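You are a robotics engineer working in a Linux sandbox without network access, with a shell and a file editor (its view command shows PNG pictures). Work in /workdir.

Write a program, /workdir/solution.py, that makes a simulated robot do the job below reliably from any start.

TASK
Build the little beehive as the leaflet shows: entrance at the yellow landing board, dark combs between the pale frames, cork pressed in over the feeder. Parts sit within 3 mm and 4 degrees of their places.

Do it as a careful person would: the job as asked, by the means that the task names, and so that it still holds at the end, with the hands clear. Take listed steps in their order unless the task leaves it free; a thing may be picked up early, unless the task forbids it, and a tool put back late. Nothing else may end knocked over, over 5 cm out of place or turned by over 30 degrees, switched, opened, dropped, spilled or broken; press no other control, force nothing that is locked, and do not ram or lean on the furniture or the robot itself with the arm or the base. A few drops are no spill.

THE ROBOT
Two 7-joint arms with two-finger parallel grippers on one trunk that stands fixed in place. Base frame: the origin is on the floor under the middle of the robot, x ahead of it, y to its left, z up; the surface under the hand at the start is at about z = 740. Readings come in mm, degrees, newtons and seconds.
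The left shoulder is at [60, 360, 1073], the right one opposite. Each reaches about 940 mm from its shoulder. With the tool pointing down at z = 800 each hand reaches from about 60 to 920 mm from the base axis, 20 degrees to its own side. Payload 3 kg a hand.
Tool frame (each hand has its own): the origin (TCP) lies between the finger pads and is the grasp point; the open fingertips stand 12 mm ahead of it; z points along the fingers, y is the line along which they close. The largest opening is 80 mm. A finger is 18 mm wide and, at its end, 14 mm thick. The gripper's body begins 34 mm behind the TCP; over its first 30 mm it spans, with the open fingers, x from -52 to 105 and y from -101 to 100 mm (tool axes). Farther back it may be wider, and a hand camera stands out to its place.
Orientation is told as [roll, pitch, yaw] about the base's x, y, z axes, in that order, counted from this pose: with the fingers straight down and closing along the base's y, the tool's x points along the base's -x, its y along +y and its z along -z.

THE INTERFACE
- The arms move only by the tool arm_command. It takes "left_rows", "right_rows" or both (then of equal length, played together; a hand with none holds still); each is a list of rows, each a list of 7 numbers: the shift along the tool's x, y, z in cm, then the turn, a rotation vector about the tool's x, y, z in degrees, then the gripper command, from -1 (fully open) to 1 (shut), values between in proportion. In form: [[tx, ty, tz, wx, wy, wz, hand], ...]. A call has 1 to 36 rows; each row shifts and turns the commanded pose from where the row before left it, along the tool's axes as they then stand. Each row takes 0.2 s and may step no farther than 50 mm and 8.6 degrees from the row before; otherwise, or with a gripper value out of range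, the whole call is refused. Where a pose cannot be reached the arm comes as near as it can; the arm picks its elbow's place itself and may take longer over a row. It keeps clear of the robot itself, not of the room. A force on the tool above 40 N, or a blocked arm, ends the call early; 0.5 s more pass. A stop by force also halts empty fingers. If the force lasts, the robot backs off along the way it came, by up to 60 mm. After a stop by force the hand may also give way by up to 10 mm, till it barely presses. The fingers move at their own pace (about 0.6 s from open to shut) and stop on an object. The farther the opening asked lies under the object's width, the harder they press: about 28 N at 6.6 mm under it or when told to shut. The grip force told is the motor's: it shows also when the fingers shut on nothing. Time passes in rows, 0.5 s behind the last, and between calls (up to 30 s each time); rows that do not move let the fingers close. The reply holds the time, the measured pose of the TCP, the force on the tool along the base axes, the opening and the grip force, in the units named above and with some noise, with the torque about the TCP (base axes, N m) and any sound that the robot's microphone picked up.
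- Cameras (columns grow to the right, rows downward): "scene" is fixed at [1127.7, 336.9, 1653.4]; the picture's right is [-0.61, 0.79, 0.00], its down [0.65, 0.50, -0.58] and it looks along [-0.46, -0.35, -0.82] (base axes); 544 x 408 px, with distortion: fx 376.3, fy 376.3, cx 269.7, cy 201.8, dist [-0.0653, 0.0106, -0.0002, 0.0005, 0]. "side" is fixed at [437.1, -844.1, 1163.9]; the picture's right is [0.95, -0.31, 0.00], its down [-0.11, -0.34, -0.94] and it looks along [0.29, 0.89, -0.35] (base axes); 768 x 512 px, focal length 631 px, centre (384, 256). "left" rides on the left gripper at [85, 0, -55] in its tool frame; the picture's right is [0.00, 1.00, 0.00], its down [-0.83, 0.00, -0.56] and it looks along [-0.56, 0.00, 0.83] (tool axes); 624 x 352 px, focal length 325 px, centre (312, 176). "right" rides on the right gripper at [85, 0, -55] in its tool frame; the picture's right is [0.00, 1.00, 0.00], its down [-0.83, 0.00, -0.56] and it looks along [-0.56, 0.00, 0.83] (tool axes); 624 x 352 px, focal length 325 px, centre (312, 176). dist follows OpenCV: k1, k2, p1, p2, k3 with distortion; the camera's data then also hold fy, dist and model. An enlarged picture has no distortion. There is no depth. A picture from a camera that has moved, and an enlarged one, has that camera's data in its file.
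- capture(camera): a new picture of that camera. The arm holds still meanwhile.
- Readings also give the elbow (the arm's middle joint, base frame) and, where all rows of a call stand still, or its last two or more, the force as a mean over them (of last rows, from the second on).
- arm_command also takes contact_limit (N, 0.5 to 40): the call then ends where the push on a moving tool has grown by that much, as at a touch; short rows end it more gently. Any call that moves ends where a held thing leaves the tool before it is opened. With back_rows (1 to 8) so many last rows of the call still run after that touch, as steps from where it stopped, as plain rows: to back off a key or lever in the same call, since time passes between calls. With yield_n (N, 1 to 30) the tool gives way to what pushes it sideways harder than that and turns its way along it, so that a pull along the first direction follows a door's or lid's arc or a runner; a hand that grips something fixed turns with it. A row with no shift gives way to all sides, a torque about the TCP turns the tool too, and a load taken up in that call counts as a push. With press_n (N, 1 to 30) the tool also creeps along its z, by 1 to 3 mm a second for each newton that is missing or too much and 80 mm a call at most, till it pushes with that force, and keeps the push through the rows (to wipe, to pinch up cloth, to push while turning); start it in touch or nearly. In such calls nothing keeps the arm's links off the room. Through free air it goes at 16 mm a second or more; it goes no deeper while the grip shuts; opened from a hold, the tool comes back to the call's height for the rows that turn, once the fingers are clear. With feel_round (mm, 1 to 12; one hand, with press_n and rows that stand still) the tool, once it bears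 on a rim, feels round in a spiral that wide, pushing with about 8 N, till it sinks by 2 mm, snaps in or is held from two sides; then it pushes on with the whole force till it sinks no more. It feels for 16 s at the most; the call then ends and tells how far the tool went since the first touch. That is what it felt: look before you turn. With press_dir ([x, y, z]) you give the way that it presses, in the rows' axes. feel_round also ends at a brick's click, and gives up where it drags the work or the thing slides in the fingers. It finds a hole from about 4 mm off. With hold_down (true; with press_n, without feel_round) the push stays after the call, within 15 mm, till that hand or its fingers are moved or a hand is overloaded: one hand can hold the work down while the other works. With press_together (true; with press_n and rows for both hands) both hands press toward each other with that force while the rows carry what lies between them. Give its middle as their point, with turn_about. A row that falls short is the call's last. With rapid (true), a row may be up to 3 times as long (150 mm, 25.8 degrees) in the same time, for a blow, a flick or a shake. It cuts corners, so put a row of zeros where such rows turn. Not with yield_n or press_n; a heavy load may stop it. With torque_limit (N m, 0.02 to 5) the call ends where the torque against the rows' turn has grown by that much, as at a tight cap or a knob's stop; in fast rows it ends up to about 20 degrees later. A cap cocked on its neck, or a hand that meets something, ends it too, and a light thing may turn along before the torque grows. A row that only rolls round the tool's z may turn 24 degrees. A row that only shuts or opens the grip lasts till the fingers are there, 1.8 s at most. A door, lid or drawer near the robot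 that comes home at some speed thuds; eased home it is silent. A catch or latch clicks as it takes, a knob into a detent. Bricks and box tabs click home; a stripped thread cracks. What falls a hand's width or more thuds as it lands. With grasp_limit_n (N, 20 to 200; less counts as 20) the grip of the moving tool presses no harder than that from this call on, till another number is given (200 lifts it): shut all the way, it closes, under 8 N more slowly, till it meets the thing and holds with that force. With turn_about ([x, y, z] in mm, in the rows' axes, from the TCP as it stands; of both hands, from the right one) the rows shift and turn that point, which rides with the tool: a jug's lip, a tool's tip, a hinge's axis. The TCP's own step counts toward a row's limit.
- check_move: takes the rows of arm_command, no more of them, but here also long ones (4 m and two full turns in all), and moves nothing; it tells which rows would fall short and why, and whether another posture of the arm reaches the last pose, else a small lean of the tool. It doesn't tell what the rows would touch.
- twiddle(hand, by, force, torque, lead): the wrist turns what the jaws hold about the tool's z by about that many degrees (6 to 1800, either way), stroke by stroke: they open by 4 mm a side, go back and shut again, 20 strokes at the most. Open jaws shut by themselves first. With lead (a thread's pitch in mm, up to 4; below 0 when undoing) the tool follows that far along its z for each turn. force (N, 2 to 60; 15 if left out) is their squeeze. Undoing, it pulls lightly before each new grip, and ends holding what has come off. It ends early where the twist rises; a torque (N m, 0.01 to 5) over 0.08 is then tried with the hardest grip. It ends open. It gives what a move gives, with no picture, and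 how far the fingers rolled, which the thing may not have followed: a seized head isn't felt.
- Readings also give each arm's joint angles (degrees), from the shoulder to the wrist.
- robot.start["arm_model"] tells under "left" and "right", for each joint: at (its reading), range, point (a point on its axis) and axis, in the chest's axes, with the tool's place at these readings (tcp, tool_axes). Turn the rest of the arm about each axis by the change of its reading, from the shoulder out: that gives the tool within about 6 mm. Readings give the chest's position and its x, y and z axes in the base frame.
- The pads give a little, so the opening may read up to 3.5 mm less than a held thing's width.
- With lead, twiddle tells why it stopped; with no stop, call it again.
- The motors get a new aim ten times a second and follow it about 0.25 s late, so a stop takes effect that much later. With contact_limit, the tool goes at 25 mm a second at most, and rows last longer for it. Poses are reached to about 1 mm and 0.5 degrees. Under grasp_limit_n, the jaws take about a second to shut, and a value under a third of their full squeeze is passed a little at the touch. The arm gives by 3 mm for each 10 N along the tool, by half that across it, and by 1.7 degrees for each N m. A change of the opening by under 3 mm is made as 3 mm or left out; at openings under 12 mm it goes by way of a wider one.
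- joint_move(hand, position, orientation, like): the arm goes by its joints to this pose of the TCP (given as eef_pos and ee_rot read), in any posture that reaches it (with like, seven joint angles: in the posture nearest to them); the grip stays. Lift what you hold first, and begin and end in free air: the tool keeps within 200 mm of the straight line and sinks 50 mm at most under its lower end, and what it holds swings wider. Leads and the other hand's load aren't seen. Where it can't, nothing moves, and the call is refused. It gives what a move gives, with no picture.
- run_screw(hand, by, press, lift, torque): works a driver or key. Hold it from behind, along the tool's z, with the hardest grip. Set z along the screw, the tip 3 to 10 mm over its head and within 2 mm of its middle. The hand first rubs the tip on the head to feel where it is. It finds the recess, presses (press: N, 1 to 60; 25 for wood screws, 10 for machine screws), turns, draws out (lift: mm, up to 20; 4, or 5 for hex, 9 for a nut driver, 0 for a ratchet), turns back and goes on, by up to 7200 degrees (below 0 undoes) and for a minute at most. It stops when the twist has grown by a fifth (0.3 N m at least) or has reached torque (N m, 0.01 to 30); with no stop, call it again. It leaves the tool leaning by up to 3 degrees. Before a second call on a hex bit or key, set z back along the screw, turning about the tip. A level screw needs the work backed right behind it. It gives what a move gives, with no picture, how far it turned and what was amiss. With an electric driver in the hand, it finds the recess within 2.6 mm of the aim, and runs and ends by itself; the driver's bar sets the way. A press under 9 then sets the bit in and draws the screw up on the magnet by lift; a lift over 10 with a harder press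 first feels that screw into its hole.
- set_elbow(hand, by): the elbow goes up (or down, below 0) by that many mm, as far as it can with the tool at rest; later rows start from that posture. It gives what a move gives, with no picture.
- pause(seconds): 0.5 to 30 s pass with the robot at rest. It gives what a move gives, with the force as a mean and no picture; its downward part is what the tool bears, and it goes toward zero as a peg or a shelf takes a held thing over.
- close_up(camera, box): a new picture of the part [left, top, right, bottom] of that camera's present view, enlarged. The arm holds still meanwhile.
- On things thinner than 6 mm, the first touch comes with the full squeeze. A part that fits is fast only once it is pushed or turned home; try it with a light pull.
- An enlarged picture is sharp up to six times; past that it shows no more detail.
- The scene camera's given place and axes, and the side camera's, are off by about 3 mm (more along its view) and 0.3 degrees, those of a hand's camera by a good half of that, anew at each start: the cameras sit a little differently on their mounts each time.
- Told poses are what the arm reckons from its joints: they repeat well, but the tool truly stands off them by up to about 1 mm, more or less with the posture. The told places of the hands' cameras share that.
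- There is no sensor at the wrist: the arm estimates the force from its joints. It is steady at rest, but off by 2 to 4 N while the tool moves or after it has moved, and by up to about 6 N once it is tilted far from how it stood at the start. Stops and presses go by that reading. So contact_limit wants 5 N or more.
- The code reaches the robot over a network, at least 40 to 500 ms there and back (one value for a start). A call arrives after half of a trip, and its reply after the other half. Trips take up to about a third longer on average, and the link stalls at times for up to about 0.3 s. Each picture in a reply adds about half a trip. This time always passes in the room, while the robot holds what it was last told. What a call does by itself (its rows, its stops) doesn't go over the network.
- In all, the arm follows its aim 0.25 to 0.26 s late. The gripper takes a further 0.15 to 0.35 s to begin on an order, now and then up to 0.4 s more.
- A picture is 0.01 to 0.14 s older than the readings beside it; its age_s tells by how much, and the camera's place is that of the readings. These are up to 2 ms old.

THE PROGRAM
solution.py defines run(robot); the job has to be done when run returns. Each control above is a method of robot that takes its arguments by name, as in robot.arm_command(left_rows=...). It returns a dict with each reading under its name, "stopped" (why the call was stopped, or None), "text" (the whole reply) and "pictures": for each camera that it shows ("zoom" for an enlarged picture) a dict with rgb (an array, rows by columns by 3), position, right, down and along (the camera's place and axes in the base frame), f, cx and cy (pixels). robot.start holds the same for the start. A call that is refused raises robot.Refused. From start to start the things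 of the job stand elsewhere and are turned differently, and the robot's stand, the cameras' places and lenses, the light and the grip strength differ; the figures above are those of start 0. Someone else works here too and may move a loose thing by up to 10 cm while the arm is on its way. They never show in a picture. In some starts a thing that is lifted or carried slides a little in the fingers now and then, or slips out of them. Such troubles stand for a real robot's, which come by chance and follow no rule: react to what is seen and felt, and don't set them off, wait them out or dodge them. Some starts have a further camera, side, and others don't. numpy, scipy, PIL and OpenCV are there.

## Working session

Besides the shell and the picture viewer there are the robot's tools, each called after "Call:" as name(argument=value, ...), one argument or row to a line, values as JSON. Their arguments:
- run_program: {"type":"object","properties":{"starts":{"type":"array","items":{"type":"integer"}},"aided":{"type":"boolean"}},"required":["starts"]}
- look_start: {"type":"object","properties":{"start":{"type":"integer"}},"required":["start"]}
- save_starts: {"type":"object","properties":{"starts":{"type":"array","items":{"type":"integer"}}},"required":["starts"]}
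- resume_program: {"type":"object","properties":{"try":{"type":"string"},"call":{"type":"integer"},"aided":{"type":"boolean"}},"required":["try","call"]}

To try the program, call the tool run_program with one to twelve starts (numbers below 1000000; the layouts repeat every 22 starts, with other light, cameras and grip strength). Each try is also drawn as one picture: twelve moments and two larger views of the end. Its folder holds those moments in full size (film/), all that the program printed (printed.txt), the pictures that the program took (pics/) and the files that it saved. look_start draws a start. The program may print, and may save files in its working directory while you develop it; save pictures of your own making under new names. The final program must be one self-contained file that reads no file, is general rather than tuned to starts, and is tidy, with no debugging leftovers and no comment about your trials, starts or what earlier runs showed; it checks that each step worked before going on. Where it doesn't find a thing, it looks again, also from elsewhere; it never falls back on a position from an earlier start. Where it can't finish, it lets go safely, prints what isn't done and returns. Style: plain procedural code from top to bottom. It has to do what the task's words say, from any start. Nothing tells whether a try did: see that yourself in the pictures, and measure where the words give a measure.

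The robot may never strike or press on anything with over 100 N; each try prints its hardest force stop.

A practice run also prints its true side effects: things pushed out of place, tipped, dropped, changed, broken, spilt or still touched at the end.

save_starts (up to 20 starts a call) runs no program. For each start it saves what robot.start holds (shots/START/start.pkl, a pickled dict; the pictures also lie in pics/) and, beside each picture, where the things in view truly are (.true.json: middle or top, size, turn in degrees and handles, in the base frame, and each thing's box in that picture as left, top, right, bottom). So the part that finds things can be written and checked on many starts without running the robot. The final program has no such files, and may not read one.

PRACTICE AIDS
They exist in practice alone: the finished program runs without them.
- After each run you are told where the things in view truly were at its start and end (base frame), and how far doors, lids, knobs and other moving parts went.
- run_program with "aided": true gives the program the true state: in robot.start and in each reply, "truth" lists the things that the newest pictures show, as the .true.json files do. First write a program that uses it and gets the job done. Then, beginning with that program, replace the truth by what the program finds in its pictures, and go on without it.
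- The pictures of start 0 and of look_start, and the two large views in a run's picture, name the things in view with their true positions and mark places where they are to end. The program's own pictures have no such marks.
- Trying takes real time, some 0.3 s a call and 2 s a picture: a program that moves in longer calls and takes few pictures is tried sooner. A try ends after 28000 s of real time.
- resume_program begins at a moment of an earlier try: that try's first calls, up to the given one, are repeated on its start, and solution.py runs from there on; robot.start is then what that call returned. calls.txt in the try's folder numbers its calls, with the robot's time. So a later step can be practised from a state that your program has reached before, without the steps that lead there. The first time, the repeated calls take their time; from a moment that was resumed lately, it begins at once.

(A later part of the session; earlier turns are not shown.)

```bash
cd /workdir && cat src/3_vision.py
```

```text
# ---------------------------------------------------------------- seeing

places = {}   # part -> its pose, as last seen
built = {}    # part in the hive -> its pose in the floor's axes
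astray = set()    # parts that have fallen or jammed, and may lie anyhow
hands = {}    # side -> what is known of that hand

ON_TABLE = np.array([20, 20, 0.15, 0.03, 0.03, 10])    # how far a fit may move a part, in the part's axes
IN_STAND = np.array([20, 20, 0.3, 0.5, 0.1, 10])
LOOSE = np.array([20, 20, 20, 10, 10, 10])
HIVE = np.array([10, 10, 0.5, 0.08, 0.08, 5])
MOUNT_DOUBT = np.array([2, 2, 4, 0.25, 0.25, 0.25])    # how far off a camera may be, in its own axes
EYE_DOUBT = np.array([0.5, 0.5, 0.8, 0.08, 0.08, 0.08])    # the same, once it has been calibrated


def view_of(picture, side):
    """A hand camera's picture, made ready for matching."""
    told = np.eye(4)
    axes = np.c_[picture["right"], picture["down"], picture["along"]]
    told[:3, :3], told[:3, 3] = Rotation.from_matrix(axes).as_matrix(), picture["position"]
    image = np.log(cv2.GaussianBlur(picture["rgb"].astype(np.float32), (0, 0), 0.7) + 20)
    dx, dy = (cv2.Sobel(image, -1, *order, scale=1 / 8) for order in ((1, 0), (0, 1)))
    slopes = np.array([norm(dx * np.cos(a) + dy * np.sin(a), axis=2) for a in np.arange(8) * np.pi / 8])
    lines = np.clip((slopes - np.roll(slopes, 4, 0) - 0.008) / 0.04, 0, 1).astype(np.float32)
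    blockers = [(hand["tool"], hand_solids(hand["opening"]) + CAMERA_SOLIDS * (other != side))
                for other, hand in hands.items()]
    view = {"side": side, "told": told, "offset": hands[side]["mount"], "blockers": blockers,
            "f": picture["f"], "centre": np.array([picture["cx"], picture["cy"]]) - 0.5,
            "image": image, "lines": np.array([cv2.GaussianBlur(line, (0, 0), 1.3) for line in lines])}
    return {**view, "tints": tint(image), "gain": camera_gain(view)}


def tint(logs):
    """From the logarithms of red, green and blue: two hues and the brightness."""
    return logs[..., [0, 2, 1]] - logs[..., 1:2] * np.float32([1, 1, 0])


def camera_gain(view):
    """By how much the camera raises red, green and blue, judged by the bare table when it was last well in sight."""
    points = grid(np.arange(TABLE_X[0] + 45, 1000, 15), np.arange(TABLE_Y[0] + 45, TABLE_Y[1] - 45, 15), [TABLE])
    points = points[in_sight(view, None, np.eye(4), points)]
    rows, columns, _ = nearest_pixels(view, pixels(view, apply(inv(camera(view)), points)))
    gains = (np.exp(view["image"][rows, columns]) - 20) / WOOD
    gains = gains[gains.max(1) < 1.22 * gains.min(1)]
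    if len(gains) > 150:
        hands[view["side"]]["gain"] = np.median(gains, axis=0)
    return hands[view["side"]]["gain"]


def camera(view):
    return view["told"] @ twist(view["offset"])


def pixels(view, points):
    """Where points given in the camera's axes show."""
    return view["centre"] + view["f"] * points[..., :2] / np.maximum(points[..., 2:], 1)


def nearest_pixels(view, at):
    """Rows and columns at these picture positions, and whether they lie in the picture."""
    rows, columns = view["image"].shape[:2]
    inside = (at[..., 0] > 3) & (at[..., 0] < columns - 4) & (at[..., 1] > 3) & (at[..., 1] < rows - 4)
    at = np.where(inside[..., None], at + 0.5, 0).astype(int)
    return at[..., 1], at[..., 0], inside


def in_sight(view, name, T, points):
    """Which of a part's points the camera sees, with the part at T."""
    eye = camera(view)
    seen = nearest_pixels(view, pixels(view, apply(inv(eye) @ T, points)))[2]
    parts = [(place, shape_of(other)["solids"]) for other, place in {**places, name: T}.items() if other]
    for place, solids in parts + view["blockers"]:
        back = inv(place)
        seen[seen] = ~hidden(apply(back @ T, points[seen]), (back @ eye)[:3, 3], solids)
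    return seen


def likeness(view, seen, colours, shading=0.22):
    """How well tints of a picture agree with the colours, as this camera shows them."""
    wanted = tint(np.log(np.minimum(255, colours * view["gain"]) + 20))
    spread = np.hypot((0.05, 0.05, shading), tint(np.log(colours + 20)) * (0.1, 0.13, 0))
    return 1 / (1 + ((((seen - wanted) / spread) ** 2).sum(-1) / 4) ** 2)


def colour_match(view, points, colours):
    rows, columns, inside = nearest_pixels(view, pixels(view, points))
    return np.where(inside, likeness(view, view["tints"][rows, columns], colours), 0.3)


def edge_match(view, poses, points, ways):
    """For each pose, how well edges run through the points in the given ways."""
    poses = inv(camera(view)) @ poses
    at = pixels(view, apply(poses, points))
    along = pixels(view, apply(poses, points + ways)) - at
    across = np.round(np.arctan2(along[..., 0], -along[..., 1]) * 8 / np.pi).astype(int) % 8
    rows, columns, inside = nearest_pixels(view, at)
    return np.where(inside, view["lines"][across, rows, columns], 0.2).mean(-1)


def best_match(name, views, T, poses):
    """Of the poses near T, the one whose edges agree best with the pictures."""
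    model, scores = shape_of(name), np.zeros(len(poses))
    for view in views:
        seen = np.flatnonzero(in_sight(view, name, T, model["points"]))
        some = seen[::max(1, len(seen) // 100)]
        if len(some):
            scores += len(seen) * edge_match(view, poses, model["points"][some], model["ways"][some])
    return poses[scores.argmax()]


def find_edges(view, name, T, reach):
    """For a part's edge points in sight: the nearest edge in the picture, within about reach pixels (more if near)."""
    model = shape_of(name)
    seen = in_sight(view, name, T, model["points"])
    points, to_camera = model["points"][seen], inv(camera(view)) @ T
    if len(points) == 0:
        return points, np.zeros((0, 2)), np.zeros((0, 2)), np.zeros(0)
    at = pixels(view, apply(to_camera, points))
    along = pixels(view, apply(to_camera, points + model["ways"][seen])) - at
    along /= norm(along, axis=1, keepdims=True) + 1e-9
    across = along[:, ::-1] * (1, -1)
    reach = reach * np.clip(view["f"] / apply(to_camera, points)[:, 2:] / 2, 1, 2.5)
    steps = np.arange(-int(reach.max()) - 3, int(reach.max()) + 4)
    profile = 0
    for k in range(-2, 3):
        line = ((at + k * along)[:, None] + steps[:, None] * across[:, None]).astype(np.float32)
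        profile += cv2.remap(view["image"], line, None, cv2.INTER_LINEAR, borderMode=cv2.BORDER_REPLICATE) / 5
    slope = norm(profile[:, 2:] - profile[:, :-2], axis=2)
    before, here, after = slope[:, :-2], slope[:, 1:-1], slope[:, 2:]
    merit = ((here >= before) & (here > after)) * np.minimum(here, 0.3) * np.exp(-(steps[2:-2] / reach) ** 2)
    best = np.arange(len(points)), merit.argmax(1)
    offset = steps[2:-2][best[1]] + (0.5 * (before - after) / np.minimum(before - 2 * here + after, -1e-6))[best]
    found = merit[best] > 0
    weight = np.clip((here[best] - 0.03) / 0.1, 0, 1) * found
    return points, at + (offset * found)[:, None] * across, across, weight


def edge_misses(view, T, edges):
    """By how many pixels a part at T misses the edges found for it, and the pixels to a millimetre there.

    Also gives how these misses change with a twist of the part and with one of the camera.
    """
    points, at, across, _ = edges
    to_camera = inv(camera(view)) @ T
    seen = apply(to_camera, points)
    scale = view["f"] / seen[:, 2]
    pull = scale[:, None] * np.c_[across, -(across * seen[:, :2]).sum(1) / seen[:, 2]]
    own = pull @ to_camera[:3, :3]
    return (((pixels(view, seen) - at) * across).sum(1), scale,
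            np.c_[own, np.radians(np.cross(points, own))], -np.c_[pull, np.radians(np.cross(seen, pull))])


def edge_share(name, T, views):
    """The share of a part's edge points in sight that lie on edges of the pictures."""
    hits = []
    for view in views:
        edges = find_edges(view, name, T, 2)
        miss, scale, _, _ = edge_misses(view, T, edges)
        hits += list((edges[3] > 0.1) & (abs(miss) < np.hypot(0.85, 0.45 * scale)))
    return float(np.mean(hits)) if len(hits) >= 12 else 0.0


def fit_together(views, parts, reaches, eye_doubts=None):
    """Lays the edges of parts on those of the pictures, and gives the parts' poses.

    A part is given by its name, its likeliest pose, the doubt about that and the pose to begin from.
    The cameras named in eye_doubts are fitted along with the parts.
    """
    sides = list(eye_doubts or {})
    offsets = {view["side"]: view["offset"] for view in views}
    state = np.array([untwist(inv(likely) @ start) for _, likely, _, start in parts]
                     + [offsets[side] - hands[side]["mount"] for side in sides])
    stiffness = 1 / np.ravel([doubt for _, _, doubt, _ in parts] + [eye_doubts[side] for side in sides]) ** 2
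    for reach in reaches:
        blocks = []
        for view in views:
            for k, (name, likely, _, _) in enumerate(parts):
                T = likely @ twist(state[k])
                edges = find_edges(view, name, T, reach)
                miss, scale, by_part, by_eye = edge_misses(view, T, edges)
                slopes = np.zeros((len(miss), *state.shape))
                slopes[:, k] = by_part
                if view["side"] in sides:
                    slopes[:, len(parts) + sides.index(view["side"])] = by_eye
                blocks.append((miss, edges[3] / (1.5 + scale ** 2 / 2), np.hypot(reach / 3, 0.25 * scale) * np.clip(scale / 2, 1, reach / 1.5),
                               slopes.reshape(len(miss), state.size)))
        miss, weight, spread, slopes = (np.concatenate(column) for column in zip(*blocks))
        step = np.zeros(state.size)
        for _ in range(6):
            trust = weight / (1 + ((miss + slopes @ step) / spread) ** 2) ** 2
            step = np.linalg.solve(slopes.T @ (trust[:, None] * slopes) + np.diag(stiffness),
                                   -slopes.T @ (trust * miss) - stiffness * state.ravel())
        state += step.reshape(state.shape)
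        for view in views:
            if view["side"] in sides:
                view["offset"] = hands[view["side"]]["mount"] + state[len(parts) + sides.index(view["side"])]
    return [likely @ twist(moved) for (_, likely, _, _), moved in zip(parts, state)]


def fit(name, likely, views, doubt, reaches=(7, 5, 3.5, 2.5, 2, 1.5, 1.5), start=None):
    """The pose of one part, and the share of its edges that are matched."""
    T, = fit_together(views, [(name, likely, doubt, likely if start is None else start)], reaches)
    return T, edge_share(name, T, views)


def track(name, likely, views, doubt, others, start=None):
    """Fits a part that may have gone to one of the other poses."""
    here = fit(name, likely, views, doubt, (4, 3, 2.5, 2, 1.5), start)
    there = fit(name, likely, views, doubt, (4, 3, 2.5, 2, 1.5), best_match(name, views, here[0], others))
    return there if there[1] > here[1] + 0.04 else here


def colour_share(name, T, views):
    """How well the part's spots in sight have their colours."""
    model, matches = shape_of(name), [0.5]
    for view in views:
        seen = in_sight(view, name, T, model["spots"])
        matches += list(colour_match(view, apply(inv(camera(view)) @ T, model["spots"][seen]), model["colours"][seen]))
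    return np.mean(matches[1:] or matches)


def either_way(name, T, views, doubt):
    """Fits a part near T, also turned right round. Gives the better pose and the match's merit."""
    options = []
    for guess in (T, T @ pose(yaw=180)):
        U, share = fit(name, guess, views, doubt, (4, 3, 2.5, 2, 1.5))
        options.append((U, share * colour_share(name, U, views) ** 0.6))
    return options[int(options[1][1] > options[0][1] + 0.03)]


def taken(name, T):
    """Whether another part is known to be where this one would be."""
    middle = apply(T, shape_of(name)["bounds"].mean(0))
    return any((planes[:, :3] @ apply(inv(place), middle) - planes[:, 3]).max() < 4
               for other, place in places.items() if other != name for planes in shape_of(other)["solids"])


def guesses_for(name, view, near):
    """The likeliest poses of a waiting part, anywhere in a picture and turned anyhow."""
    model, rest = shape_of(name), shift(z=TABLE + WAITING[kind(name)])
    overhead = apply(inv(rest), (0, 0, 5000))
    on_top = ~np.any([hidden(model["spots"], eye, model["solids"])
                      for eye in apply(inv(rest), grid(both(600), both(600), [5000]))], axis=0)
    marks, colours = apply(rest, model["spots"][on_top]), model["colours"][on_top]
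    outline = np.flatnonzero(~hidden(model["points"], overhead, model["solids"]))
    outline = outline[apply(rest, model["points"][outline])[:, 2] > marks[:, 2].min() - 3]
    outline = outline[::max(1, len(outline) // 120)]
    to_camera = inv(camera(view))

    anchors = grid(np.arange(TABLE_X[0], 1000, 2.5), np.arange(*TABLE_Y, 2.5), [marks[0, 2]])
    if near is not None:
        anchors = anchors[norm(anchors[:, :2] - near[:2, 3], axis=1) < 280]
    anchors = anchors[colour_match(view, apply(to_camera, anchors), colours[0]) > 0.4]
    anchors = anchors[::max(1, round(len(anchors) / 5000))]
    if len(anchors) == 0:
        return []
    span = norm(marks[:, :2] - marks[0, :2], axis=1).max()
    poses, scores = [], []
    for yaw in np.arange(0, 360, 360 / round(span * 1.3)):
        turn = pose(yaw=yaw)
        origins = anchors - apply(turn, marks[0])
        score = colour_match(view, apply(to_camera, origins[:, None] + apply(turn, marks)), colours).mean(1)
        best = np.argsort(-score)[:600]
        poses.append(twist(np.c_[origins[best], np.zeros((len(best), 3))]) @ turn @ rest)
        scores.append(score[best])
    poses, scores = np.concatenate(poses), np.concatenate(scores)
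    best = np.argsort(-scores)[:12000]
    poses = poses[best]
    scores = scores[best] * edge_match(view, poses, model["points"][outline], model["ways"][outline])

    guesses = []
    while len(guesses) < 3 and scores.max() > 0.1:
        guess = poses[scores.argmax()]
        like = norm(poses[:, :3, 3] - guess[:3, 3], axis=1) < 8
        if span > 30:
            like &= abs((poses[:, :3, 0] * guess[:3, 0]).sum(1)) > 0.95
        scores[like] = 0
        if not taken(name, guess):
            guesses.append(guess)
    return guesses


def search(name, views, doubt, near=None):
    """Looks all over some pictures for a waiting part. Gives its pose and the match's merit."""
    options = [either_way(name, fit(name, guess, views, doubt, (7, 5, 3.5))[0], views, doubt)
               for view in views for guess in guesses_for(name, view, near)]
    return max((option for option in options if not taken(name, option[0])), key=lambda option: option[1], default=(None, 0))


def blocks(ignore):
    """The corners of each convex piece of the known parts."""
    return [apply(place, corners) for name, place in places.items() if name not in ignore
            for corners in shape_of(name)["corners"]]


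def map_cells(points):
    return np.clip((points[..., :2] - (300, -800)) / 2 + 0.5, 0, (549, 799)).astype(np.int32)


def relief(ignore, margin):
    """A map of how high the table and the known parts stand, each widened by the margin."""
    chart = np.zeros((800, 550), np.float32)
    for block in sorted([grid(TABLE_X, TABLE_Y, [TABLE])] + blocks(ignore), key=lambda block: block[:, 2].max()):
        cv2.fillConvexPoly(chart, cv2.convexHull(map_cells(block)), float(block[:, 2].max()))
    return cv2.dilate(chart, cv2.getStructuringElement(cv2.MORPH_ELLIPSE, (margin + 1, margin + 1)))


def height_over(chart, points):
    cells = map_cells(points)
    return points[..., 2] - chart[cells[..., 1], cells[..., 0]]


def backdrop(view, name):
    """Draws the table and the other known parts. Gives each pixel's depth, and the colour that is to be expected there."""
    rows, columns = view["image"].shape[:2]
    rays = np.c_[(grid(np.arange(0.5, rows, 2), np.arange(0.5, columns, 2))[:, ::-1] - view["centre"]) / view["f"],
                 np.ones(rows * columns // 4)]
    depths, colours = np.full(len(rays), 3000.0), np.zeros((len(rays), 3))
    for other, place in {**places, "table": np.eye(4)}.items():
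        model, eye = shape_of(other), inv(place) @ camera(view)
        ways = rays @ eye[:3, :3].T
        near = np.flatnonzero(first_hits(eye[:3, 3], ways, [box(*model["bounds"].T)["planes"]])[0] < depths * (other != name))
        lengths, which, _ = first_hits(eye[:3, 3], ways[near], model["solids"])
        nearer = lengths < depths[near]
        depths[near[nearer]], colours[near[nearer]] = lengths[nearer], model["paints"][which[nearer]]
    for place, solids in view["blockers"]:
        eye = inv(place) @ camera(view)
        depths = np.minimum(depths, first_hits(eye[:3, 3], rays @ eye[:3, :3].T, solids)[0])
    return (values.reshape(rows // 2, columns // 2, -1).repeat(2, 0).repeat(2, 1) for values in (depths, colours))


def evidence_in(view, name):
    """How much each pixel speaks for each of a part's solids rather than for the known scene, and the scene's depth."""
    def shows(colour):
        return np.max([likeness(view, view["tints"], colour * light, 0.13) for light in LIGHTS], axis=0)

    depths, expected = backdrop(view, name)
    explained = np.where(expected.any(2), 0.25, 0.6)
    for colour in np.unique(expected[::2, ::2].reshape(-1, 3), axis=0):
        region = cv2.dilate((expected == colour).all(2).astype(np.uint8), np.ones((5, 5), np.uint8))
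        explained = np.maximum(explained, region * shows(colour))
    colours, which = np.unique(shape_of(name)["paints"], axis=0, return_inverse=True)
    return np.array([shows(colour) - explained for colour in colours], np.float32)[which.ravel()], depths[..., 0]


def skin_match(skin, views, evidence, poses):
    """For each pose, how much the pictures speak for the part's being there, and how much of it they show."""
    points, normals, which = skin
    matched, shown = 0, 1e-6
    for view, (chart, depths) in zip(views, evidence):
        to_camera = inv(camera(view)) @ poses
        seen = apply(to_camera, points)
        rows, columns, inside = nearest_pixels(view, pixels(view, seen))
        eyes = -np.einsum("nij,ni->nj", to_camera[:, :3, :3], to_camera[:, :3, 3])
        areas = np.maximum(0, eyes @ normals.T - (points * normals).sum(1)) / norm(eyes, axis=1, keepdims=True)
        areas *= inside & (seen[..., 2] < depths[rows, columns] + 4)
        matched += (areas * chart[which, rows, columns]).mean(1)
        shown += areas.mean(1)
    return matched / len(views), shown / len(views)


def climb(rate, poses, centre, sizes, dice):
    """Improves each pose by random steps of the given sizes. Gives the poses, the best first."""
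    for size in sizes:
        steps = dice.normal(size=(len(poses), 14, 6)) * size * dice.choice([0.3, 1], (len(poses), 14, 6))
        steps[:, 0] = 0
        tried = poses[:, None] @ shift(*centre) @ twist(steps) @ shift(*-centre)
        rates = rate(tried.reshape(-1, 4, 4)).reshape(len(poses), -1)
        poses = tried[np.arange(len(poses)), rates.argmax(1)]
    return poses[np.argsort(-rates.max(1))]


def distinct(poses, centre, count, distance, angle):
    """The first few of the poses that differ from each other."""
    kept = []
    for T in poses:
        if len(kept) < count and not any(norm(apply(T, centre) - apply(K, centre)) < distance and apart(T, K)[1] <= angle
                                         for K in kept):
            kept.append(T)
    return kept


def overlap(name, T):
    """The share of a part's edge points that lie well within the table, or within parts that have no room for it."""
    points = apply(T, shape_of(name)["points"])
    return np.mean((gap(points, [name, *STANDS, *["cover"] * (name == "cork")]) < -2) | (points[:, 2] < TABLE - 2.5))


def stood(name, T, up):
    """The pose next to T in which the part stands on the table with its axis up pointing upward."""
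    model = shape_of(name)
    centre = apply(T, model["bounds"].mean(0))
    tip = Rotation.align_vectors([(0, 0, 1)], [T[:3, :3] @ up])[0].as_rotvec(degrees=True)
    T = shift(*centre) @ turns(tip) @ shift(*-centre) @ T
    return shift(z=TABLE - apply(T, np.concatenate(model["corners"]))[:, 2].min()) @ T


def search_loose(name, views, target, guesses):
    """Looks in several pictures of a place for a part that may lie anyhow. Gives its pose and the match's merit."""
    dice, model = np.random.default_rng(0), shape_of(name)
    centre, size = model["bounds"].mean(0), np.ptp(model["bounds"], axis=0)
    skin, evidence = skin_of(model, dice), [evidence_in(view, name) for view in views]
    ground, supports = relief([name, *STANDS], 0), relief([name], 10)

    def rate(poses, count):
        sunk = np.mean(height_over(ground, apply(poses, skin[0][:40])) < -12, axis=1)
        remote = np.maximum(0, norm(apply(poses, centre[None])[:, 0, :2] - target, axis=1) / 180 - 1)
        return skin_match([trait[:count] for trait in skin], views, evidence, poses)[0] - 0.05 * (sunk + remote)

    def judge(guess, reaches):
        T, share = fit(name, guess, views, LOOSE, reaches)
        matched, shown = np.ravel(skin_match(skin, views, evidence, T[None]))
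        share *= matched > 0.005 and height_over(supports, apply(T, skin[0])).min() < 15
        trace("option", T, share, matched, shown, overlap(name, T), share ** 2 * max(0, matched) * (1 - overlap(name, T)) ** 4)
        return share ** 2 * max(0, matched) * (1 - overlap(name, T)) ** 4, T, share

    options = [judge(guess, (8, 6, 4, 3, 2, 1.5)) for guess in guesses]
    score, T, share = max(options, key=lambda option: option[0])
    if share > 0.8 and score > 0.012 and overlap(name, T) == 0 and min(apart(T, guess)[0] for guess in guesses) < 5:
        return T, share

    seeds = grid(np.arange(TABLE_X[0] - 20, 1100, 7), np.arange(*TABLE_Y, 7), np.arange(TABLE + 6, TABLE + 200, 8))
    seeds, chance = seeds[height_over(ground, seeds) > 0], 0
    for view, (chart, depths) in zip(views, evidence):
        seen = apply(inv(camera(view)), seeds)
        rows, columns, inside = nearest_pixels(view, pixels(view, seen))
        chance += cv2.blur(chart.max(0), (7, 7))[rows, columns] * inside * (seen[:, 2] < depths[rows, columns])
    chance = np.exp(5 * chance - norm(seeds[:, :2] - target, axis=1) / 60)
    seeds = seeds[dice.choice(len(seeds), 600, p=chance / chance.sum())]
    poses = shifts(seeds) @ turns(Rotation.random(len(seeds), dice).as_rotvec(degrees=True)) @ shift(*-centre)
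    stride = np.r_[np.full(3, size.max() / 100), 1, 1, 1]
    poses = climb(lambda poses: rate(poses, 50), poses, centre, np.outer([40, 40, 30, 30, 20, 20, 15, 15], stride), dice)
    poses = climb(lambda poses: rate(poses, 120), poses[:150], centre, np.outer([20, 15, 15, 10, 10, 7, 7, 5], stride), dice)

    quarter_turns = turns(Rotation.create_group("O").as_rotvec(degrees=True))
    alike = [shift(*centre) @ turn @ shift(*-centre) for turn in quarter_turns if abs(abs(turn[:3, :3]) @ size - size).max() < 35]
    poses = np.array([T @ turn for T in distinct(poses, centre, 6, 0.3 * size.max(), 30) for turn in alike] * 2 + guesses)
    poses = climb(lambda poses: rate(poses, 240), poses, centre, np.outer([8, 8, 5, 5, 4, 3, 3, 2, 2, 1], stride), dice)

    options += [judge(guess, (8, 6, 4, 3, 2, 1.5)) for guess in distinct(poses, centre, 14, 8, 12)]
    for _ in range(2):
        best = distinct([T for _, T, _ in sorted(options, key=lambda option: -option[0])], centre, 3, 5, 8)
        again = [best[0] @ turn for turn in alike]
        again += [stood(name, T, max([*np.eye(3), *-np.eye(3)], key=lambda axis: axis @ T[2, :3])) for T in again]
        again += [T @ shift(*centre) @ twist(dice.normal(size=6) * 2.5) @ shift(*-centre) for T in best * 3]
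        again = np.array(again)
        options += [judge(guess, (5, 3.5, 2.5, 2, 1.5)) for guess in distinct(again[np.argsort(-rate(again, 240))], centre, 18, 1, 2)]
    _, T, share = max(options, key=lambda option: option[0])
    return T, share
```

```bash
cd /workdir && cat src/4_motion.py src/6_take.py
```

```text
# ---------------------------------------------------------------- moving

class Setback(Exception):
    """A step did not work out, and may be begun anew."""


class GiveUp(Exception):
    """The job cannot be finished."""


DOWN = np.diag([-1.0, 1.0, -1.0, 1.0])      # the tool with its fingers straight down
CAMERA = pose((85, 0, -55), pitch=-34) @ pose(yaw=90)       # a hand's camera, in the tool's axes
PICTURE, FOCAL = np.array([624, 352]), 325
SIGN = {"left": 1, "right": -1}
OTHER = {"left": "right", "right": "left"}
CLEAR_Z = TABLE + 240                       # at this height the tool, and what it carries, passes over everything
LONGEST = 716.0                             # the arm from shoulder to wrist, stretched as far as is sound
EASY = np.array([0, 0, 0, 100, 0, 73, -45])         # the middle of each joint's useful range
SPAN = np.array([164, 99, 164, 68, 164, 106, 164])  # and how far that goes to either side


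def shoulder(side):
    return np.array([60.0, 360.0 * SIGN[side], 1073.0])


def stretch(side, T):
    """How far the wrist is from the shoulder with the tool at T."""
    fingers = T[..., :3, 2]
    way = T[..., :3, 3] - 207 * fingers - shoulder(side)
    along = (way * fingers).sum(-1)
    return np.hypot(along, norm(way - along[..., None] * fingers, axis=-1) - 88)


def drawn_in(side, T, limit=LONGEST - 4):
    """T, drawn toward the shoulder as far as is needed to reach it."""
    way = (shoulder(side) - T[:3, 3]) * (1, 1, 0)
    for back in range(0, 400, 2):
        nearer = shift(*way / norm(way) * back) @ T
        if stretch(side, nearer) <= limit:
            break
    return nearer


def direction(way):
    return np.degrees(np.arctan2(way[..., 1], way[..., 0]))


def bearing(side, T):
    return direction(T[..., :3, 3] - shoulder(side))


def wrist_turn(side, T):
    """How far the last joint stands from the middle of its range, about, with the tool at T."""
    return wrap(heading(T @ DOWN) - bearing(side, T) + 45 * SIGN[side])


def lean(T):
    return angle_of(-T[..., 2, 2])


def sideways(T):
    return lean(T) > 56


def arm_of(start, side):
    """The arm's joint axes and tool in the base frame, at the given readings."""
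    model, chest, tool = start["arm_model"][side], np.eye(4), np.eye(4)
    chest[:3, :3], chest[:3, 3] = np.transpose(start["chest axes"]), start["chest position"]
    tool[:3, :3], tool[:3, 3] = Rotation.from_matrix(np.transpose(model["tool_axes"])).as_matrix(), model["tcp"]
    axes = model["axis"] @ chest[:3, :3].T
    return {"readings": np.array(model["at"]), "points": apply(chest, model["point"]),
            "axes": axes / norm(axes, axis=1, keepdims=True), "tool": chest @ tool}


def arm_at(side, joints):
    """For rows of joint angles: the tool's pose, a point of each joint and its axis."""
    arm, T, points, axes = hands[side]["arm"], np.tile(np.eye(4), (len(joints), 1, 1)), [], []
    for point, axis, angles in zip(arm["points"], arm["axes"], (joints - arm["readings"]).T):
        points.append(T[:, :3, :3] @ point + T[:, :3, 3])
        axes.append(T[:, :3, :3] @ axis)
        T = T @ shift(*point) @ turns(angles[:, None] * axis) @ shift(*-point)
    return T @ arm["tool"], np.stack(points, 1), np.stack(axes, 1)


def solve(side, poses, joints):
    """Joint angles for tool poses, found from the given ones, and how awkward they are: endlessly if out of range."""
    for ease in 3 * 0.8 ** np.arange(30):
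        T, points, axes = arm_at(side, joints)
        spin = Rotation.from_matrix(poses[:, :3, :3] @ np.swapaxes(T[:, :3, :3], 1, 2)).as_rotvec(degrees=True)
        miss = np.c_[(poses - T)[:, :3, 3], 5 * spin]
        slopes = np.concatenate([np.radians(np.cross(axes, T[:, None, :3, 3] - points)), 5 * axes], 2)
        pull = ease * (np.array([1, 2, 4, 1, 1, 1, 0.5]) / 100 + 0.3 * ((joints - EASY) / SPAN) ** 12)
        step = np.linalg.solve(slopes @ np.swapaxes(slopes, 1, 2) + (pull + 0.1 * ease)[:, None] * np.eye(7),
                               slopes @ miss[..., None] - (pull * (joints - EASY))[..., None])[..., 0]
        joints = wrap(joints + step / np.maximum(1, abs(step).max(1, keepdims=True) / 30), EASY)
    strain = abs(joints - EASY) / SPAN
    ground = relief([hand["holds"] for hand in hands.values()], 50)
    sound = (norm(miss, axis=1) < 1.5) & (strain.max(1) < 0.96) & (height_over(ground, points[:, 4]) > 70)
    return joints, np.where(sound, 120 * (strain ** 8).sum(1) + strain[:, [2, 4]] @ (30, 15), np.inf)


def postures(side, poses):
    """The easiest joint angles for each tool pose, and how awkward they are."""
    seeds = np.array([(0, 10, 0, 110, twisted, 70, -45) for twisted in (0, -120, 120)], float)
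    joints, costs = solve(side, poses.repeat(3, 0), np.tile(seeds, (len(poses), 1)))
    best = 3 * np.arange(len(poses)) + costs.reshape(-1, 3).argmin(1)
    return joints[best], costs[best]


def effort(side, poses):
    """How awkward tool poses are for the arm: more so near those that have failed."""
    cost = postures(side, poses)[1] + 0.4 * lean(poses) if len(poses) else np.zeros(0)
    for failed in hands[side]["failed"]:
        angle = angle_of(((poses[:, :3, :3] * failed[:3, :3]).sum((1, 2)) - 1) / 2)
        cost += 150 * np.exp(-(norm(poses[:, :3, 3] - failed[:3, 3], axis=1) / 50) ** 2 - (angle / 35) ** 2)
    return cost


def note(reply):
    """Takes over the readings of a reply."""
    for side, hand in hands.items():
        if side + "_eef_pos" in reply:
            hand["tool"] = pose(reply[side + "_eef_pos"], *reply[side + "_ee_rot"]) @ DOWN
            hand["opening"] = reply[side + "_gripper_width"]
            hand["force"] = np.array(reply[side + "_contact_force"])
            hand["joints"] = np.array(reply[side + "_joint angles"])
            hand["heard"], hand["stopped"] = reply.get("heard", ""), reply.get("stopped")
            if hand["holds"]:
                places[hand["holds"]] = hand["tool"] @ hand["held"]
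    return reply


def check_holds():
    for hand in hands.values():
        if hand["holds"] and hand["opening"] < 4:
            name, hand["holds"] = hand["holds"], None
            astray.add(name)
            raise Setback(f"the {name} slipped out of the fingers")


def rows_along(side, path):
    """The argument that takes a hand through the poses, one a row."""
    steps = [untwist(inv(A) @ B) for A, B in zip([hands[side]["aim"], *path], path)]
    return {side + "_rows": [[*map(float, step[:3] / 10), *map(float, step[3:]), hands[side]["grip"]] for step in steps]}


def follow(robot, side, path, **options):
    """Runs the tool through the poses. Tells whether it went through without a stop."""
    hand = hands[side]
    for first in range(0, len(path), 36):
        piece = path[first:first + 36]
        reply = note(robot.arm_command(**rows_along(side, piece), **options))
        hand["aim"] = piece[-1]
        distance, angle = apart(hand["aim"], hand["tool"])
        trace("follow", side, reply, len(piece))
        short = reply["stopped"] or angle > 2.5 or (distance > 6 and norm(hand["force"]) < 8)
        if short:
            hand["aim"] = hand["tool"]
        check_holds()
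        if short:
            return False
    return True


def line(A, B, step=40.0, turn=7.5):
    """Poses from A to B, at most step and turn apart, with a gentle start and end."""
    distance, angle = apart(A, B)
    count = max(distance / step, angle / turn, 1e-6)
    shares = np.ones(int(np.ceil(count)))
    if count > 1.5 and step > 12:
        shares = np.r_[0.3, 0.7, shares[1:], 0.7, 0.3]
    spin = untwist(inv(A) @ B)[3:]
    return [shift(*(B - A)[:3, 3] * s) @ A @ twist(np.r_[0, 0, 0, spin * s]) for s in np.cumsum(shares) / shares.sum()]


def move(robot, side, *stops, step=40.0, rest=1, **options):
    """Moves in straight lines through the stops and rests at the last. Tells whether it got there."""
    path = [hands[side]["aim"]]
    for T in stops:
        path += line(path[-1], T, step)
    return follow(robot, side, path[1:] + path[-1:] * rest, **options)


def raised(T, height):
    return shift(z=max(0.0, height - T[2, 3])) @ T


def swing(side, A, B):
    """Poses from A to B that turn the hand the way round that the wrist allows."""
    turn = wrist_turn(side, B) + bearing(side, B) - wrist_turn(side, A) - bearing(side, A)
    unturned = B.copy()
    unturned[:3, :3] = pose(yaw=-turn)[:3, :3] @ B[:3, :3]
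    distance, tilt = apart(A, unturned)
    count = int(np.ceil(max(distance / 42, (abs(turn) + tilt) / 8, 1e-6)))
    shares = np.r_[0.3, 0.7, np.ones(count - 1), 0.7, 0.3] if count > 1 else np.ones(1)
    spin, path = untwist(inv(A) @ unturned)[3:], []
    for s in np.cumsum(shares) / shares.sum():
        T = pose(yaw=turn * s) @ A @ twist(np.r_[0, 0, 0, spin * s])
        T[:3, 3] = A[:3, 3] + (B - A)[:3, 3] * s
        path.append(T)
    return path


def high_over(side, T):
    """A pose in free air over T, where the arm may change its posture."""
    if sideways(T):
        return drawn_in(side, raised(shift(max(0, 620 - T[0, 3])) @ T, CLEAR_Z + 70), LONGEST - 15)
    return drawn_in(side, raised(T, CLEAR_Z + 110), LONGEST - 15)


def rise(robot, side, height=CLEAR_Z, **options):
    start = hands[side]["aim"]
    if sideways(start):
        return move(robot, side, raised(start, TABLE + 150), high_over(side, start), **options)
    return move(robot, side, drawn_in(side, raised(start, height), LONGEST), **options)


def change_posture(robot, side, goal):
    """Takes a hand high over the goal, with the arm in the posture that suits the goal best."""
    hand, T = hands[side], high_over(side, goal)
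    joints = solve(side, T[None], postures(side, goal[None])[0])[0][0]
    rise(robot, side, CLEAR_Z + 110, rest=0)
    turn = Rotation.from_matrix((T @ DOWN)[:3, :3]).as_euler("xyz", degrees=True)
    try:
        reply = note(robot.joint_move(hand=side, position=T[:3, 3].tolist(), orientation=turn.tolist(), like=joints.tolist()))
        there = not reply["stopped"]
        hand["aim"] = T if there else hand["tool"]
        trace("follow", side, reply, 0)
        check_holds()
    except robot.Refused:
        trace("refused")
        way = arm_at(side, np.linspace(hand["joints"], joints, 3 + int(abs(joints - hand["joints"]).sum() / 8)))[0]
        there = move(robot, side, *(raised(between, CLEAR_Z + 60) for between in way[1:-1]), T)
    trace("joints", hand["joints"], joints)
    if not there:
        raise Setback(f"the {side} arm did not get into its posture")


def straighten(robot, side):
    """Brings an arm that is twisted, or whose tool leans far, into its usual posture."""
    hand = hands[side]
    if lean(hand["aim"]) > 42 or abs(hand["joints"][4]) > 90:
        y = np.clip(hand["aim"][1, 3] * SIGN[side], 200, 500) * SIGN[side]
        change_posture(robot, side, pose((620, y, CLEAR_Z), yaw=-45 * SIGN[side]) @ DOWN)


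def travel(robot, side, goal, height=CLEAR_Z):
    """Goes up, over and down to a goal at which the tool leans little."""
    hand = hands[side]
    straighten(robot, side)
    drifted = abs(hand["joints"][2]) > (45 if hand["joints"][1] > -20 else 30)
    for anew in (drifted and not hand["holds"] and apart(hand["aim"], goal)[0] > 150, True):
        if anew:
            change_posture(robot, side, goal)
        start = hand["aim"]
        if norm((goal - start)[:2, 3]) < 12 and apart(start, goal)[1] < 5:
            path = line(start, goal)
        else:
            up, over = drawn_in(side, raised(start, height), LONGEST), drawn_in(side, raised(goal, height), LONGEST)
            path = line(start, up) + swing(side, up, over) + line(over, goal)
        there = follow(robot, side, path + [goal])
        if hand["stopped"] or (there and abs(hand["joints"][[0, 2]]).max() < 110):
            break
    if not there:
        raise Setback(f"the {side} arm did not get where it was sent")
    hand["aim"] = hand["aim"] @ twist(0.3 * untwist(inv(hand["aim"]) @ hand["tool"]))


def reach(robot, side, goal, *onward):
    """Goes to a goal at which the tool may lean anyhow, if the arm can also go on from there through the poses given."""
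    change_posture(robot, side, goal)
    over = raised(goal, TABLE + 150) if sideways(goal) else drawn_in(side, raised(goal, CLEAR_Z + 30), LONGEST)
    text = robot.check_move(**rows_along(side, [over, goal, *onward]))["text"]
    trace("reach", text)
    if "fall short" in text:
        raise Setback(f"the {side} arm would fall short")
    if not (move(robot, side, over, rest=0) and move(robot, side, goal, step=20)):
        raise Setback(f"the {side} arm did not get where it was sent")


def stand_back(robot, side):
    rest = pose((470, 520 * SIGN[side], 1130)) @ DOWN
    if apart(rest, hands[side]["aim"])[0] > 30:
        travel(robot, side, rest)


def set_opening(robot, side, width):
    hands[side]["grip"] = float(1 - width / 40)
    return follow(robot, side, [hands[side]["aim"]])


def look(robot, side):
    reply = note(robot.capture(camera=side))
    check_holds()
    return view_of(reply["pictures"][side], side)


def look_closely(robot, side, points):
    """An enlarged picture that holds the points."""
    seen = apply(inv(hands[side]["tool"] @ CAMERA), points)
    at = PICTURE / 2 + FOCAL * seen[:, :2] / np.maximum(seen[:, 2:], 1)
    half = PICTURE / 2 * np.clip(((np.ptp(at, axis=0) + 20) / PICTURE).max(), 0.25, 1)
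    centre = np.clip((at.min(0) + at.max(0)) / 2, half, PICTURE - half)
    frame = [int(round(edge)) for edge in (*centre - half, *centre + half)]
    return view_of(note(robot.close_up(camera=side, box=frame))["pictures"]["zoom"], side)


def viewpoint(side, target, distance, yaw, slant=25.0):
    """The tool pose from which the camera has the target in full view, slant degrees from straight down."""
    T = pose(target, pitch=25 - slant, yaw=yaw) @ DOWN
    return drawn_in(side, T @ shift(-85 + 0.42 * distance, 0, 55 - 0.91 * distance), LONGEST - 15)


def gap(points, ignore=()):
    """For each point, how far it is at least from the table's parts."""
    least = np.full(points.shape[:-1], 1000.0)
    for name, place in places.items():
        if name not in ignore:
            local = apply(inv(place), points.reshape(-1, 3))
            for planes in shape_of(name)["solids"]:
                least = np.minimum(least, (local @ planes[:, :3].T - planes[:, 3]).max(1).reshape(least.shape))
    return least


def hand_points(opening):
    """Points on the fingers, the gripper's body, the camera and the wrist, in the tool's axes."""
    half = opening / 2
    return np.r_[grid([-9, 0, 9], [-half - 14, -half, half, half + 14], [12, 1, -10]), grid(both(11), both(half + 24), [-22]),
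                 grid(np.linspace(-36, 36, 6), np.linspace(-104, 104, 15), [-31]),
                 grid(both(36), np.linspace(-104, 104, 9), [-64, -100]),
                 grid(np.linspace(-54, 108, 12), [-26, 0, 26], [-42, -90]),
                 grid(np.linspace(-70, 70, 5), np.linspace(-70, 70, 5), [-140, -190])]


# ---------------------------------------------------------------- taking a part

# Where the tool holds each kind of part (y, z in the part's axes), and how wide the part is there.
HOLDS = {"long wall": (3.5, -20, 16), "entrance wall": (0, -18, 9), "vent wall": (0, -18, 9), "feeder": (0, 3, 23),
         "comb": (0, 3, 16), "pale frame": (0, 3, 16), "cover": (0, 25.5, 26), "cork": (0, 26, 30), "roof": (0, 78, 16)}
ROUND = ("cover", "cork")
PLAY = 16       # how much wider than the part the fingers open to go round it


def grasps(name):
    """The ways to hold a part: tool poses in its axes."""
    y, z, _ = HOLDS[kind(name)]
    return np.array([pose((0, y, z), yaw=yaw) @ DOWN for yaw in range(0, 360, {"cork": 30, "cover": 90}.get(name, 180))])


def choose_grasp(side, name, goals):
    """The grasp that suits the wrist best, both here and at one of the goals."""
    options = []
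    for grasp in grasps(name):
        T = places[name] @ grasp
        room = gap(apply(T, hand_points(HOLDS[kind(name)][2] + PLAY)), [name]).min()
        for goal in goals:
            ends = abs(wrist_turn(side, T)), abs(wrist_turn(side, goal @ grasp))
            options.append((max(ends) + 0.2 * min(ends) + 30 * max(0, 4 - room), grasp))
    return min(options, key=lambda option: option[0])[1]


def close_on(robot, side, name, grasp, width):
    """Shuts the fingers, which are round the part, and eases it up. A part that lies askew comes straight as it rises."""
    hand, T, opening = hands[side], hands[side]["aim"], hands[side]["opening"]
    face = places[name][:3, :3] @ grasp[:3, 1]
    up = (0, 0, 1) - face[2] * face * (abs(face[2]) < 0.6 and name in WALLS + FRAMES)     # as out of a slot
    if not set_opening(robot, side, 0) or not width - 4 < hand["opening"] < opening - 3:
        set_opening(robot, side, opening + 2)
        move(robot, side, T @ shift(z=-40), step=10)
        raise Setback(f"the fingers missed the {name}")
    hand.update({"holds": name, "held": inv(grasp), "taken": inv(grasp), "taken at": T})
    rose = move(robot, side, shift(*28 * up) @ T, step=8, rest=0)
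    if rose and hand["opening"] > width + 3:
        rose = move(robot, side, shift(*28 * up + (0, 0, 50)) @ T, step=8, rest=2)
    if not rose or hand["opening"] > width + 4:
        move(robot, side, T, step=6, contact_limit=6)
        let_go(robot, side)
        astray.add(name)
        raise Setback(f"the {name} did not come up straight")


def take(robot, side, name, goals):
    """Picks a waiting part up, so that it can go to one of the goals."""
    width = HOLDS[kind(name)][2]
    hands[side]["grip"] = 1 - (width + PLAY) / 40
    for _ in range(4):
        grasp = choose_grasp(side, name, goals)
        travel(robot, side, drawn_in(side, raised(places[name] @ grasp, CLEAR_Z)))
        if not see_again(robot, side, name):
            continue
        above = drawn_in(side, shift(z=50) @ places[name] @ grasp, LONGEST + 2)
        if not (move(robot, side, above) and confirm(name, look(robot, side))):
            continue
        level(name)
        T, waited[name] = places[name] @ grasp, places[name]
        if move(robot, side, shift(z=35) @ T, T, step=8, contact_limit=12):
            close_on(robot, side, name, grasp, width)
            return travel(robot, side, drawn_in(side, raised(T, CLEAR_Z)))
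        move(robot, side, above)
    astray.add(name)
    raise Setback(f"there is no way to the {name}")


def let_go(robot, side, wider=12):
    hand = hands[side]
    hand["holds"] = None
    set_opening(robot, side, hand["opening"] + wider)
    move(robot, side, hand["aim"] @ shift(z=-30), step=10, rest=0)


def carry(side, T):
    """The tool pose that brings the held part to T."""
    return T @ inv(hands[side]["held"])


def set_aside(robot, side, name, seats=()):
    """Stands a part on a free spot of the table, well in from its near edge."""
    reach = shape_of(name)["bounds"][1]
    inside = grid(np.linspace(-reach[0], reach[0], 15), np.linspace(-reach[1], reach[1], 11), [8])
    options = []
    for x, y, yaw in grid(np.arange(580, 790, 20), np.arange(200, 680, 20) * SIGN[side], [0, 90, 180, 270]):
        T = pose((x, y, TABLE), yaw=yaw)
        points = apply(T, inside)
        room = min(gap(points, [name]).min(), (points[:, 0] - TABLE_X[0]).min() + 20,
                   (TABLE_Y[1] - abs(points[:, 1])).min() + 40)
        options.append((min(room, 50) - 0.05 * abs(x - 760) - 0.05 * abs(wrap(yaw - heading(places[name]))), T))
    goal = max(options, key=lambda option: option[0])[1]
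    if not hands[side]["holds"]:
        take(robot, side, name, [goal])
    travel(robot, side, carry(side, shift(z=25) @ goal))
    move(robot, side, carry(side, shift(z=-1) @ goal), step=3, contact_limit=6)
    let_go(robot, side)
    level(name)
```

```bash
cd /workdir && cat src/5_find.py
```

```text
# ---------------------------------------------------------------- finding the parts

LONG_WALLS = ["long wall 1", "long wall 2"]
WALLS = LONG_WALLS + ["entrance wall", "vent wall"]
FRAMES = ["feeder", "comb 1", "comb 2", "pale frame 1", "pale frame 2"]
PARTS = [*WALLS, *FRAMES, "cover", "cork", "roof"]
SURE = 0.5      # share of matched edges at which a part counts as seen
waited = {}     # part -> where it stood when it was last taken


def doubt_of(name):
    return IN_STAND if WAITING[kind(name)] else ON_TABLE


def middle(name):
    return apply(places[name], shape_of(name)["bounds"].mean(0))


def level(name):
    """Sets a waiting part's noted pose upright, at its waiting height."""
    places[name] = pose((*places[name][:2, 3], TABLE + WAITING[kind(name)]), yaw=heading(places[name]))


def find(name, views, near=None, least=SURE):
    """Searches pictures for a waiting part and notes its place."""
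    T, merit = search(name, views, doubt_of(name), near)
    trace("find", name, T, merit)
    if merit > least:
        places[name] = T
    return merit > least


def survey(robot, side, names):
    """Looks over the hand's side of the table, from one place after another, till it has found the parts."""
    missing = list(names)
    for x, y, yaw in ((690, 190, 0), (720, 50, -20), (700, 350, -80), (700, 100, -100), (700, 480, 0), (820, 250, -40), (640, 200, 60)):
        views = []
        for aside in both(60):
            travel(robot, side, viewpoint(side, (x, (y + aside) * SIGN[side], TABLE + 70), 470, yaw * SIGN[side], 21))
            views.append(look(robot, side))
        missing = [name for name in missing if not find(name, views)]
        if not missing:
            return
    raise GiveUp("not found: " + ", ".join(missing))


def note_stand(stand, names):
    """The stand lies under the row of parts that it holds."""
    centre = np.mean([places[name][:2, 3] for name in names], axis=0)
    places[stand] = pose((*centre, TABLE), yaw=heading(places[names[0]]))


def confirm(name, view):
    """Fits a waiting part near its noted place. Tells whether it is there."""
    level(name)
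    nudges = grid(np.arange(-24, 24.1, 1.5), np.arange(-8, 8.1), [0], [0], [0], np.arange(-4, 4.1))
    T, _ = track(name, places[name], [view], doubt_of(name), places[name] @ twist(nudges))
    T, merit = either_way(name, T, [view], doubt_of(name))
    trace("confirm", name, T, merit, places[name])
    if merit > SURE:
        places[name] = T
    return merit > SURE


def look_for(robot, side, name):
    """Looks from several sides for a waiting part that has left its noted place."""
    for yaw in (0, -90, 50):
        travel(robot, side, viewpoint(side, (*middle(name)[:2], TABLE + 60), 420, yaw * SIGN[side], 15))
        if find(name, [look(robot, side)], places[name], 0.65):
            return
    astray.add(name)
    raise Setback(f"the {name} does not stand near its place")


def see_again(robot, side, name):
    """Checks that a waiting part is where it was; if not, finds it anew. Tells whether it was there."""
    view, was = look(robot, side), places[name]
    if confirm(name, view):
        return apart(was, places[name])[0] < 8
    if not find(name, [view], was):
        look_for(robot, side, name)
    return False


def calibrate(robot, side, name, yaws):
    """Finds how the camera sits on the hand, from views of one part from several sides."""
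    for _ in range(3):
        views = []
        for k, yaw in enumerate(yaws):
            travel(robot, side, viewpoint(side, middle(name), (300, 350)[k % 2], yaw * SIGN[side], (22, 36)[k % 2]))
            views.append(look(robot, side))
        if not confirm(name, views[-1]) and not find(name, views, places[name]):
            survey(robot, side, [name])
            continue
        level(name)
        T, = fit_together(views, [(name, places[name], ON_TABLE, places[name])], (10, 8, 6, 4, 3, 2, 2, 1.5),
                          {side: MOUNT_DOUBT})
        shares = [edge_share(name, T, [view]) for view in views]
        trace("calibrate", side, name, T, views[0]["offset"], shares)
        if min(shares) > SURE:
            places[name] = T
            hands[side].update(mount=views[0]["offset"], calibrated=True)
            return
    raise GiveUp(f"there is no steady view of the {name}")


def move_hive(T):
    places["floor"] = T
    for name, seat in built.items():
        places[name] = T @ seat


def in_hive(name):
    return inv(places["floor"]) @ places[name]


def see_hive(view):
    """Measures where the hive stands. Tells whether it is near its noted place."""
    level("floor")
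    nudges = grid(np.arange(-15, 16, 1.0), np.arange(-15, 16, 1.0), [0], [0], [0], np.arange(-6, 7, 1))
    T, share = track("floor", places["floor"], [view], HIVE, places["floor"] @ twist(nudges))
    trace("hive", view["side"], T, share)
    move_hive(T if share > SURE else places["floor"])
    return share > SURE


def find_hive(view):
    """Searches widely for a hive that has been moved. Tells whether it was found."""
    was = places["floor"]
    turned = [best_match("floor", [view], was, was @ twist(grid(*[np.arange(-120, 121, 3)] * 2, [0], [0], [0], [yaw])))
              for yaw in range(-30, 31, 2)]
    move_hive(best_match("floor", [view], was, np.array(turned)))
    found = see_hive(view)
    if not found:
        move_hive(was)
    return found


def off_seat(name, seat):
    """How far the part's farthest corner is from its place. Height counts most, as only a seated part goes right down."""
    corners = grid(*shape_of(name)["bounds"].T) * ((0, 0, 1) if name == "cork" else 1)
    if name in WALLS + FRAMES:
        corners = corners[corners[:, 2] == corners[:, 2].max()]
    return norm((apply(in_hive(name), corners) - apply(seat, corners)) * (0.6, 0.6, 1), axis=1).max()


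def nearer_hand(side, point):
    """The hand that suits a point of the table: the given one, unless the point lies on the other's side."""
    return OTHER[side] if point[1] * SIGN[side] < -60 and hands[OTHER[side]]["calibrated"] else side


def check_neighbours(name, views, target):
    """Looks whether the waiting parts near a fallen one are where they were. Tells whether one has gone astray."""
    was = len(astray)
    for other in [other for other in PARTS if other != name and other not in [*built, *astray]]:
        if norm(middle(other)[:2] - target) < 150:
            T, share = fit(other, places[other], views, doubt_of(other), (5, 4, 3, 2, 1.5))
            if share < 0.55:
                waited[other] = places[other]
                T, share = search_loose(other, views, middle(other)[:2], [T])
                astray.add(other)
            trace("neighbour", other, T, share, other in astray)
            places[other] = T if share > SURE else shift(z=-TABLE) @ places[other]
    return len(astray) > was


def locate(robot, side, name, seats=()):
    """Finds a part wherever and however it lies, first near its noted place. Gives the hand that suits it.

    What may be the part is looked at again, enlarged and from other sides.
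    """
    guesses = [places[name], waited.get(name, places[name]), *(places["floor"] @ seat for seat in seats[:2])]
    bounds = shape_of(name)["bounds"]
    last = np.clip(middle(name)[:2], (600, -600), (900, 600))
    further = sorted(grid([650, 880], [-500, -170, 170, 500]), key=lambda target: norm(target - last))
    looks, best = [(target, None) for target in [last, *further]], (0.4, None)
    while looks:
        target, corners = looks.pop(0)
        side = nearer_hand(side, target)
        stand_back(robot, OTHER[side])
        hands[side]["grip"], views = -1.0, []
        for yaw, slant in ((-130, 28), (-50, 14), (35, 36)) if corners is None else ((50, 20), (-30, 40), (-110, 36)):
            travel(robot, side, viewpoint(side, (*target, TABLE + 40), 400, yaw * SIGN[side], slant))
            views.append(look(robot, side) if corners is None else look_closely(robot, side, corners))
        if corners is None and norm(target - places["floor"][:2, 3]) < 200:
            see_hive(views[1]) or find_hive(views[1])
        T, merit = search_loose(name, views, target, guesses)
        places[name] = T
        if corners is None and check_neighbours(name, views, target):
            T, merit = search_loose(name, views, target, [T, *guesses])
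        trace("locate", name, T, merit, views)
        found, better = apply(T, bounds.mean(0))[:2], merit > best[0] + 0.02
        if merit > best[0]:
            best, guesses = (merit, T), [T, *guesses]
        if merit > (0.78 if corners is None else 0.62) and norm(found - target) < 120:
            break
        if better:
            looks.insert(0, (found, apply(T, grid(*(bounds + [[-25], [25]]).T))))
    if best[0] < (0.72 if name == "cork" else 0.58):
        raise GiveUp(f"the {name} is not to be found")
    places[name] = best[1]
    return nearer_hand(side, middle(name))
```

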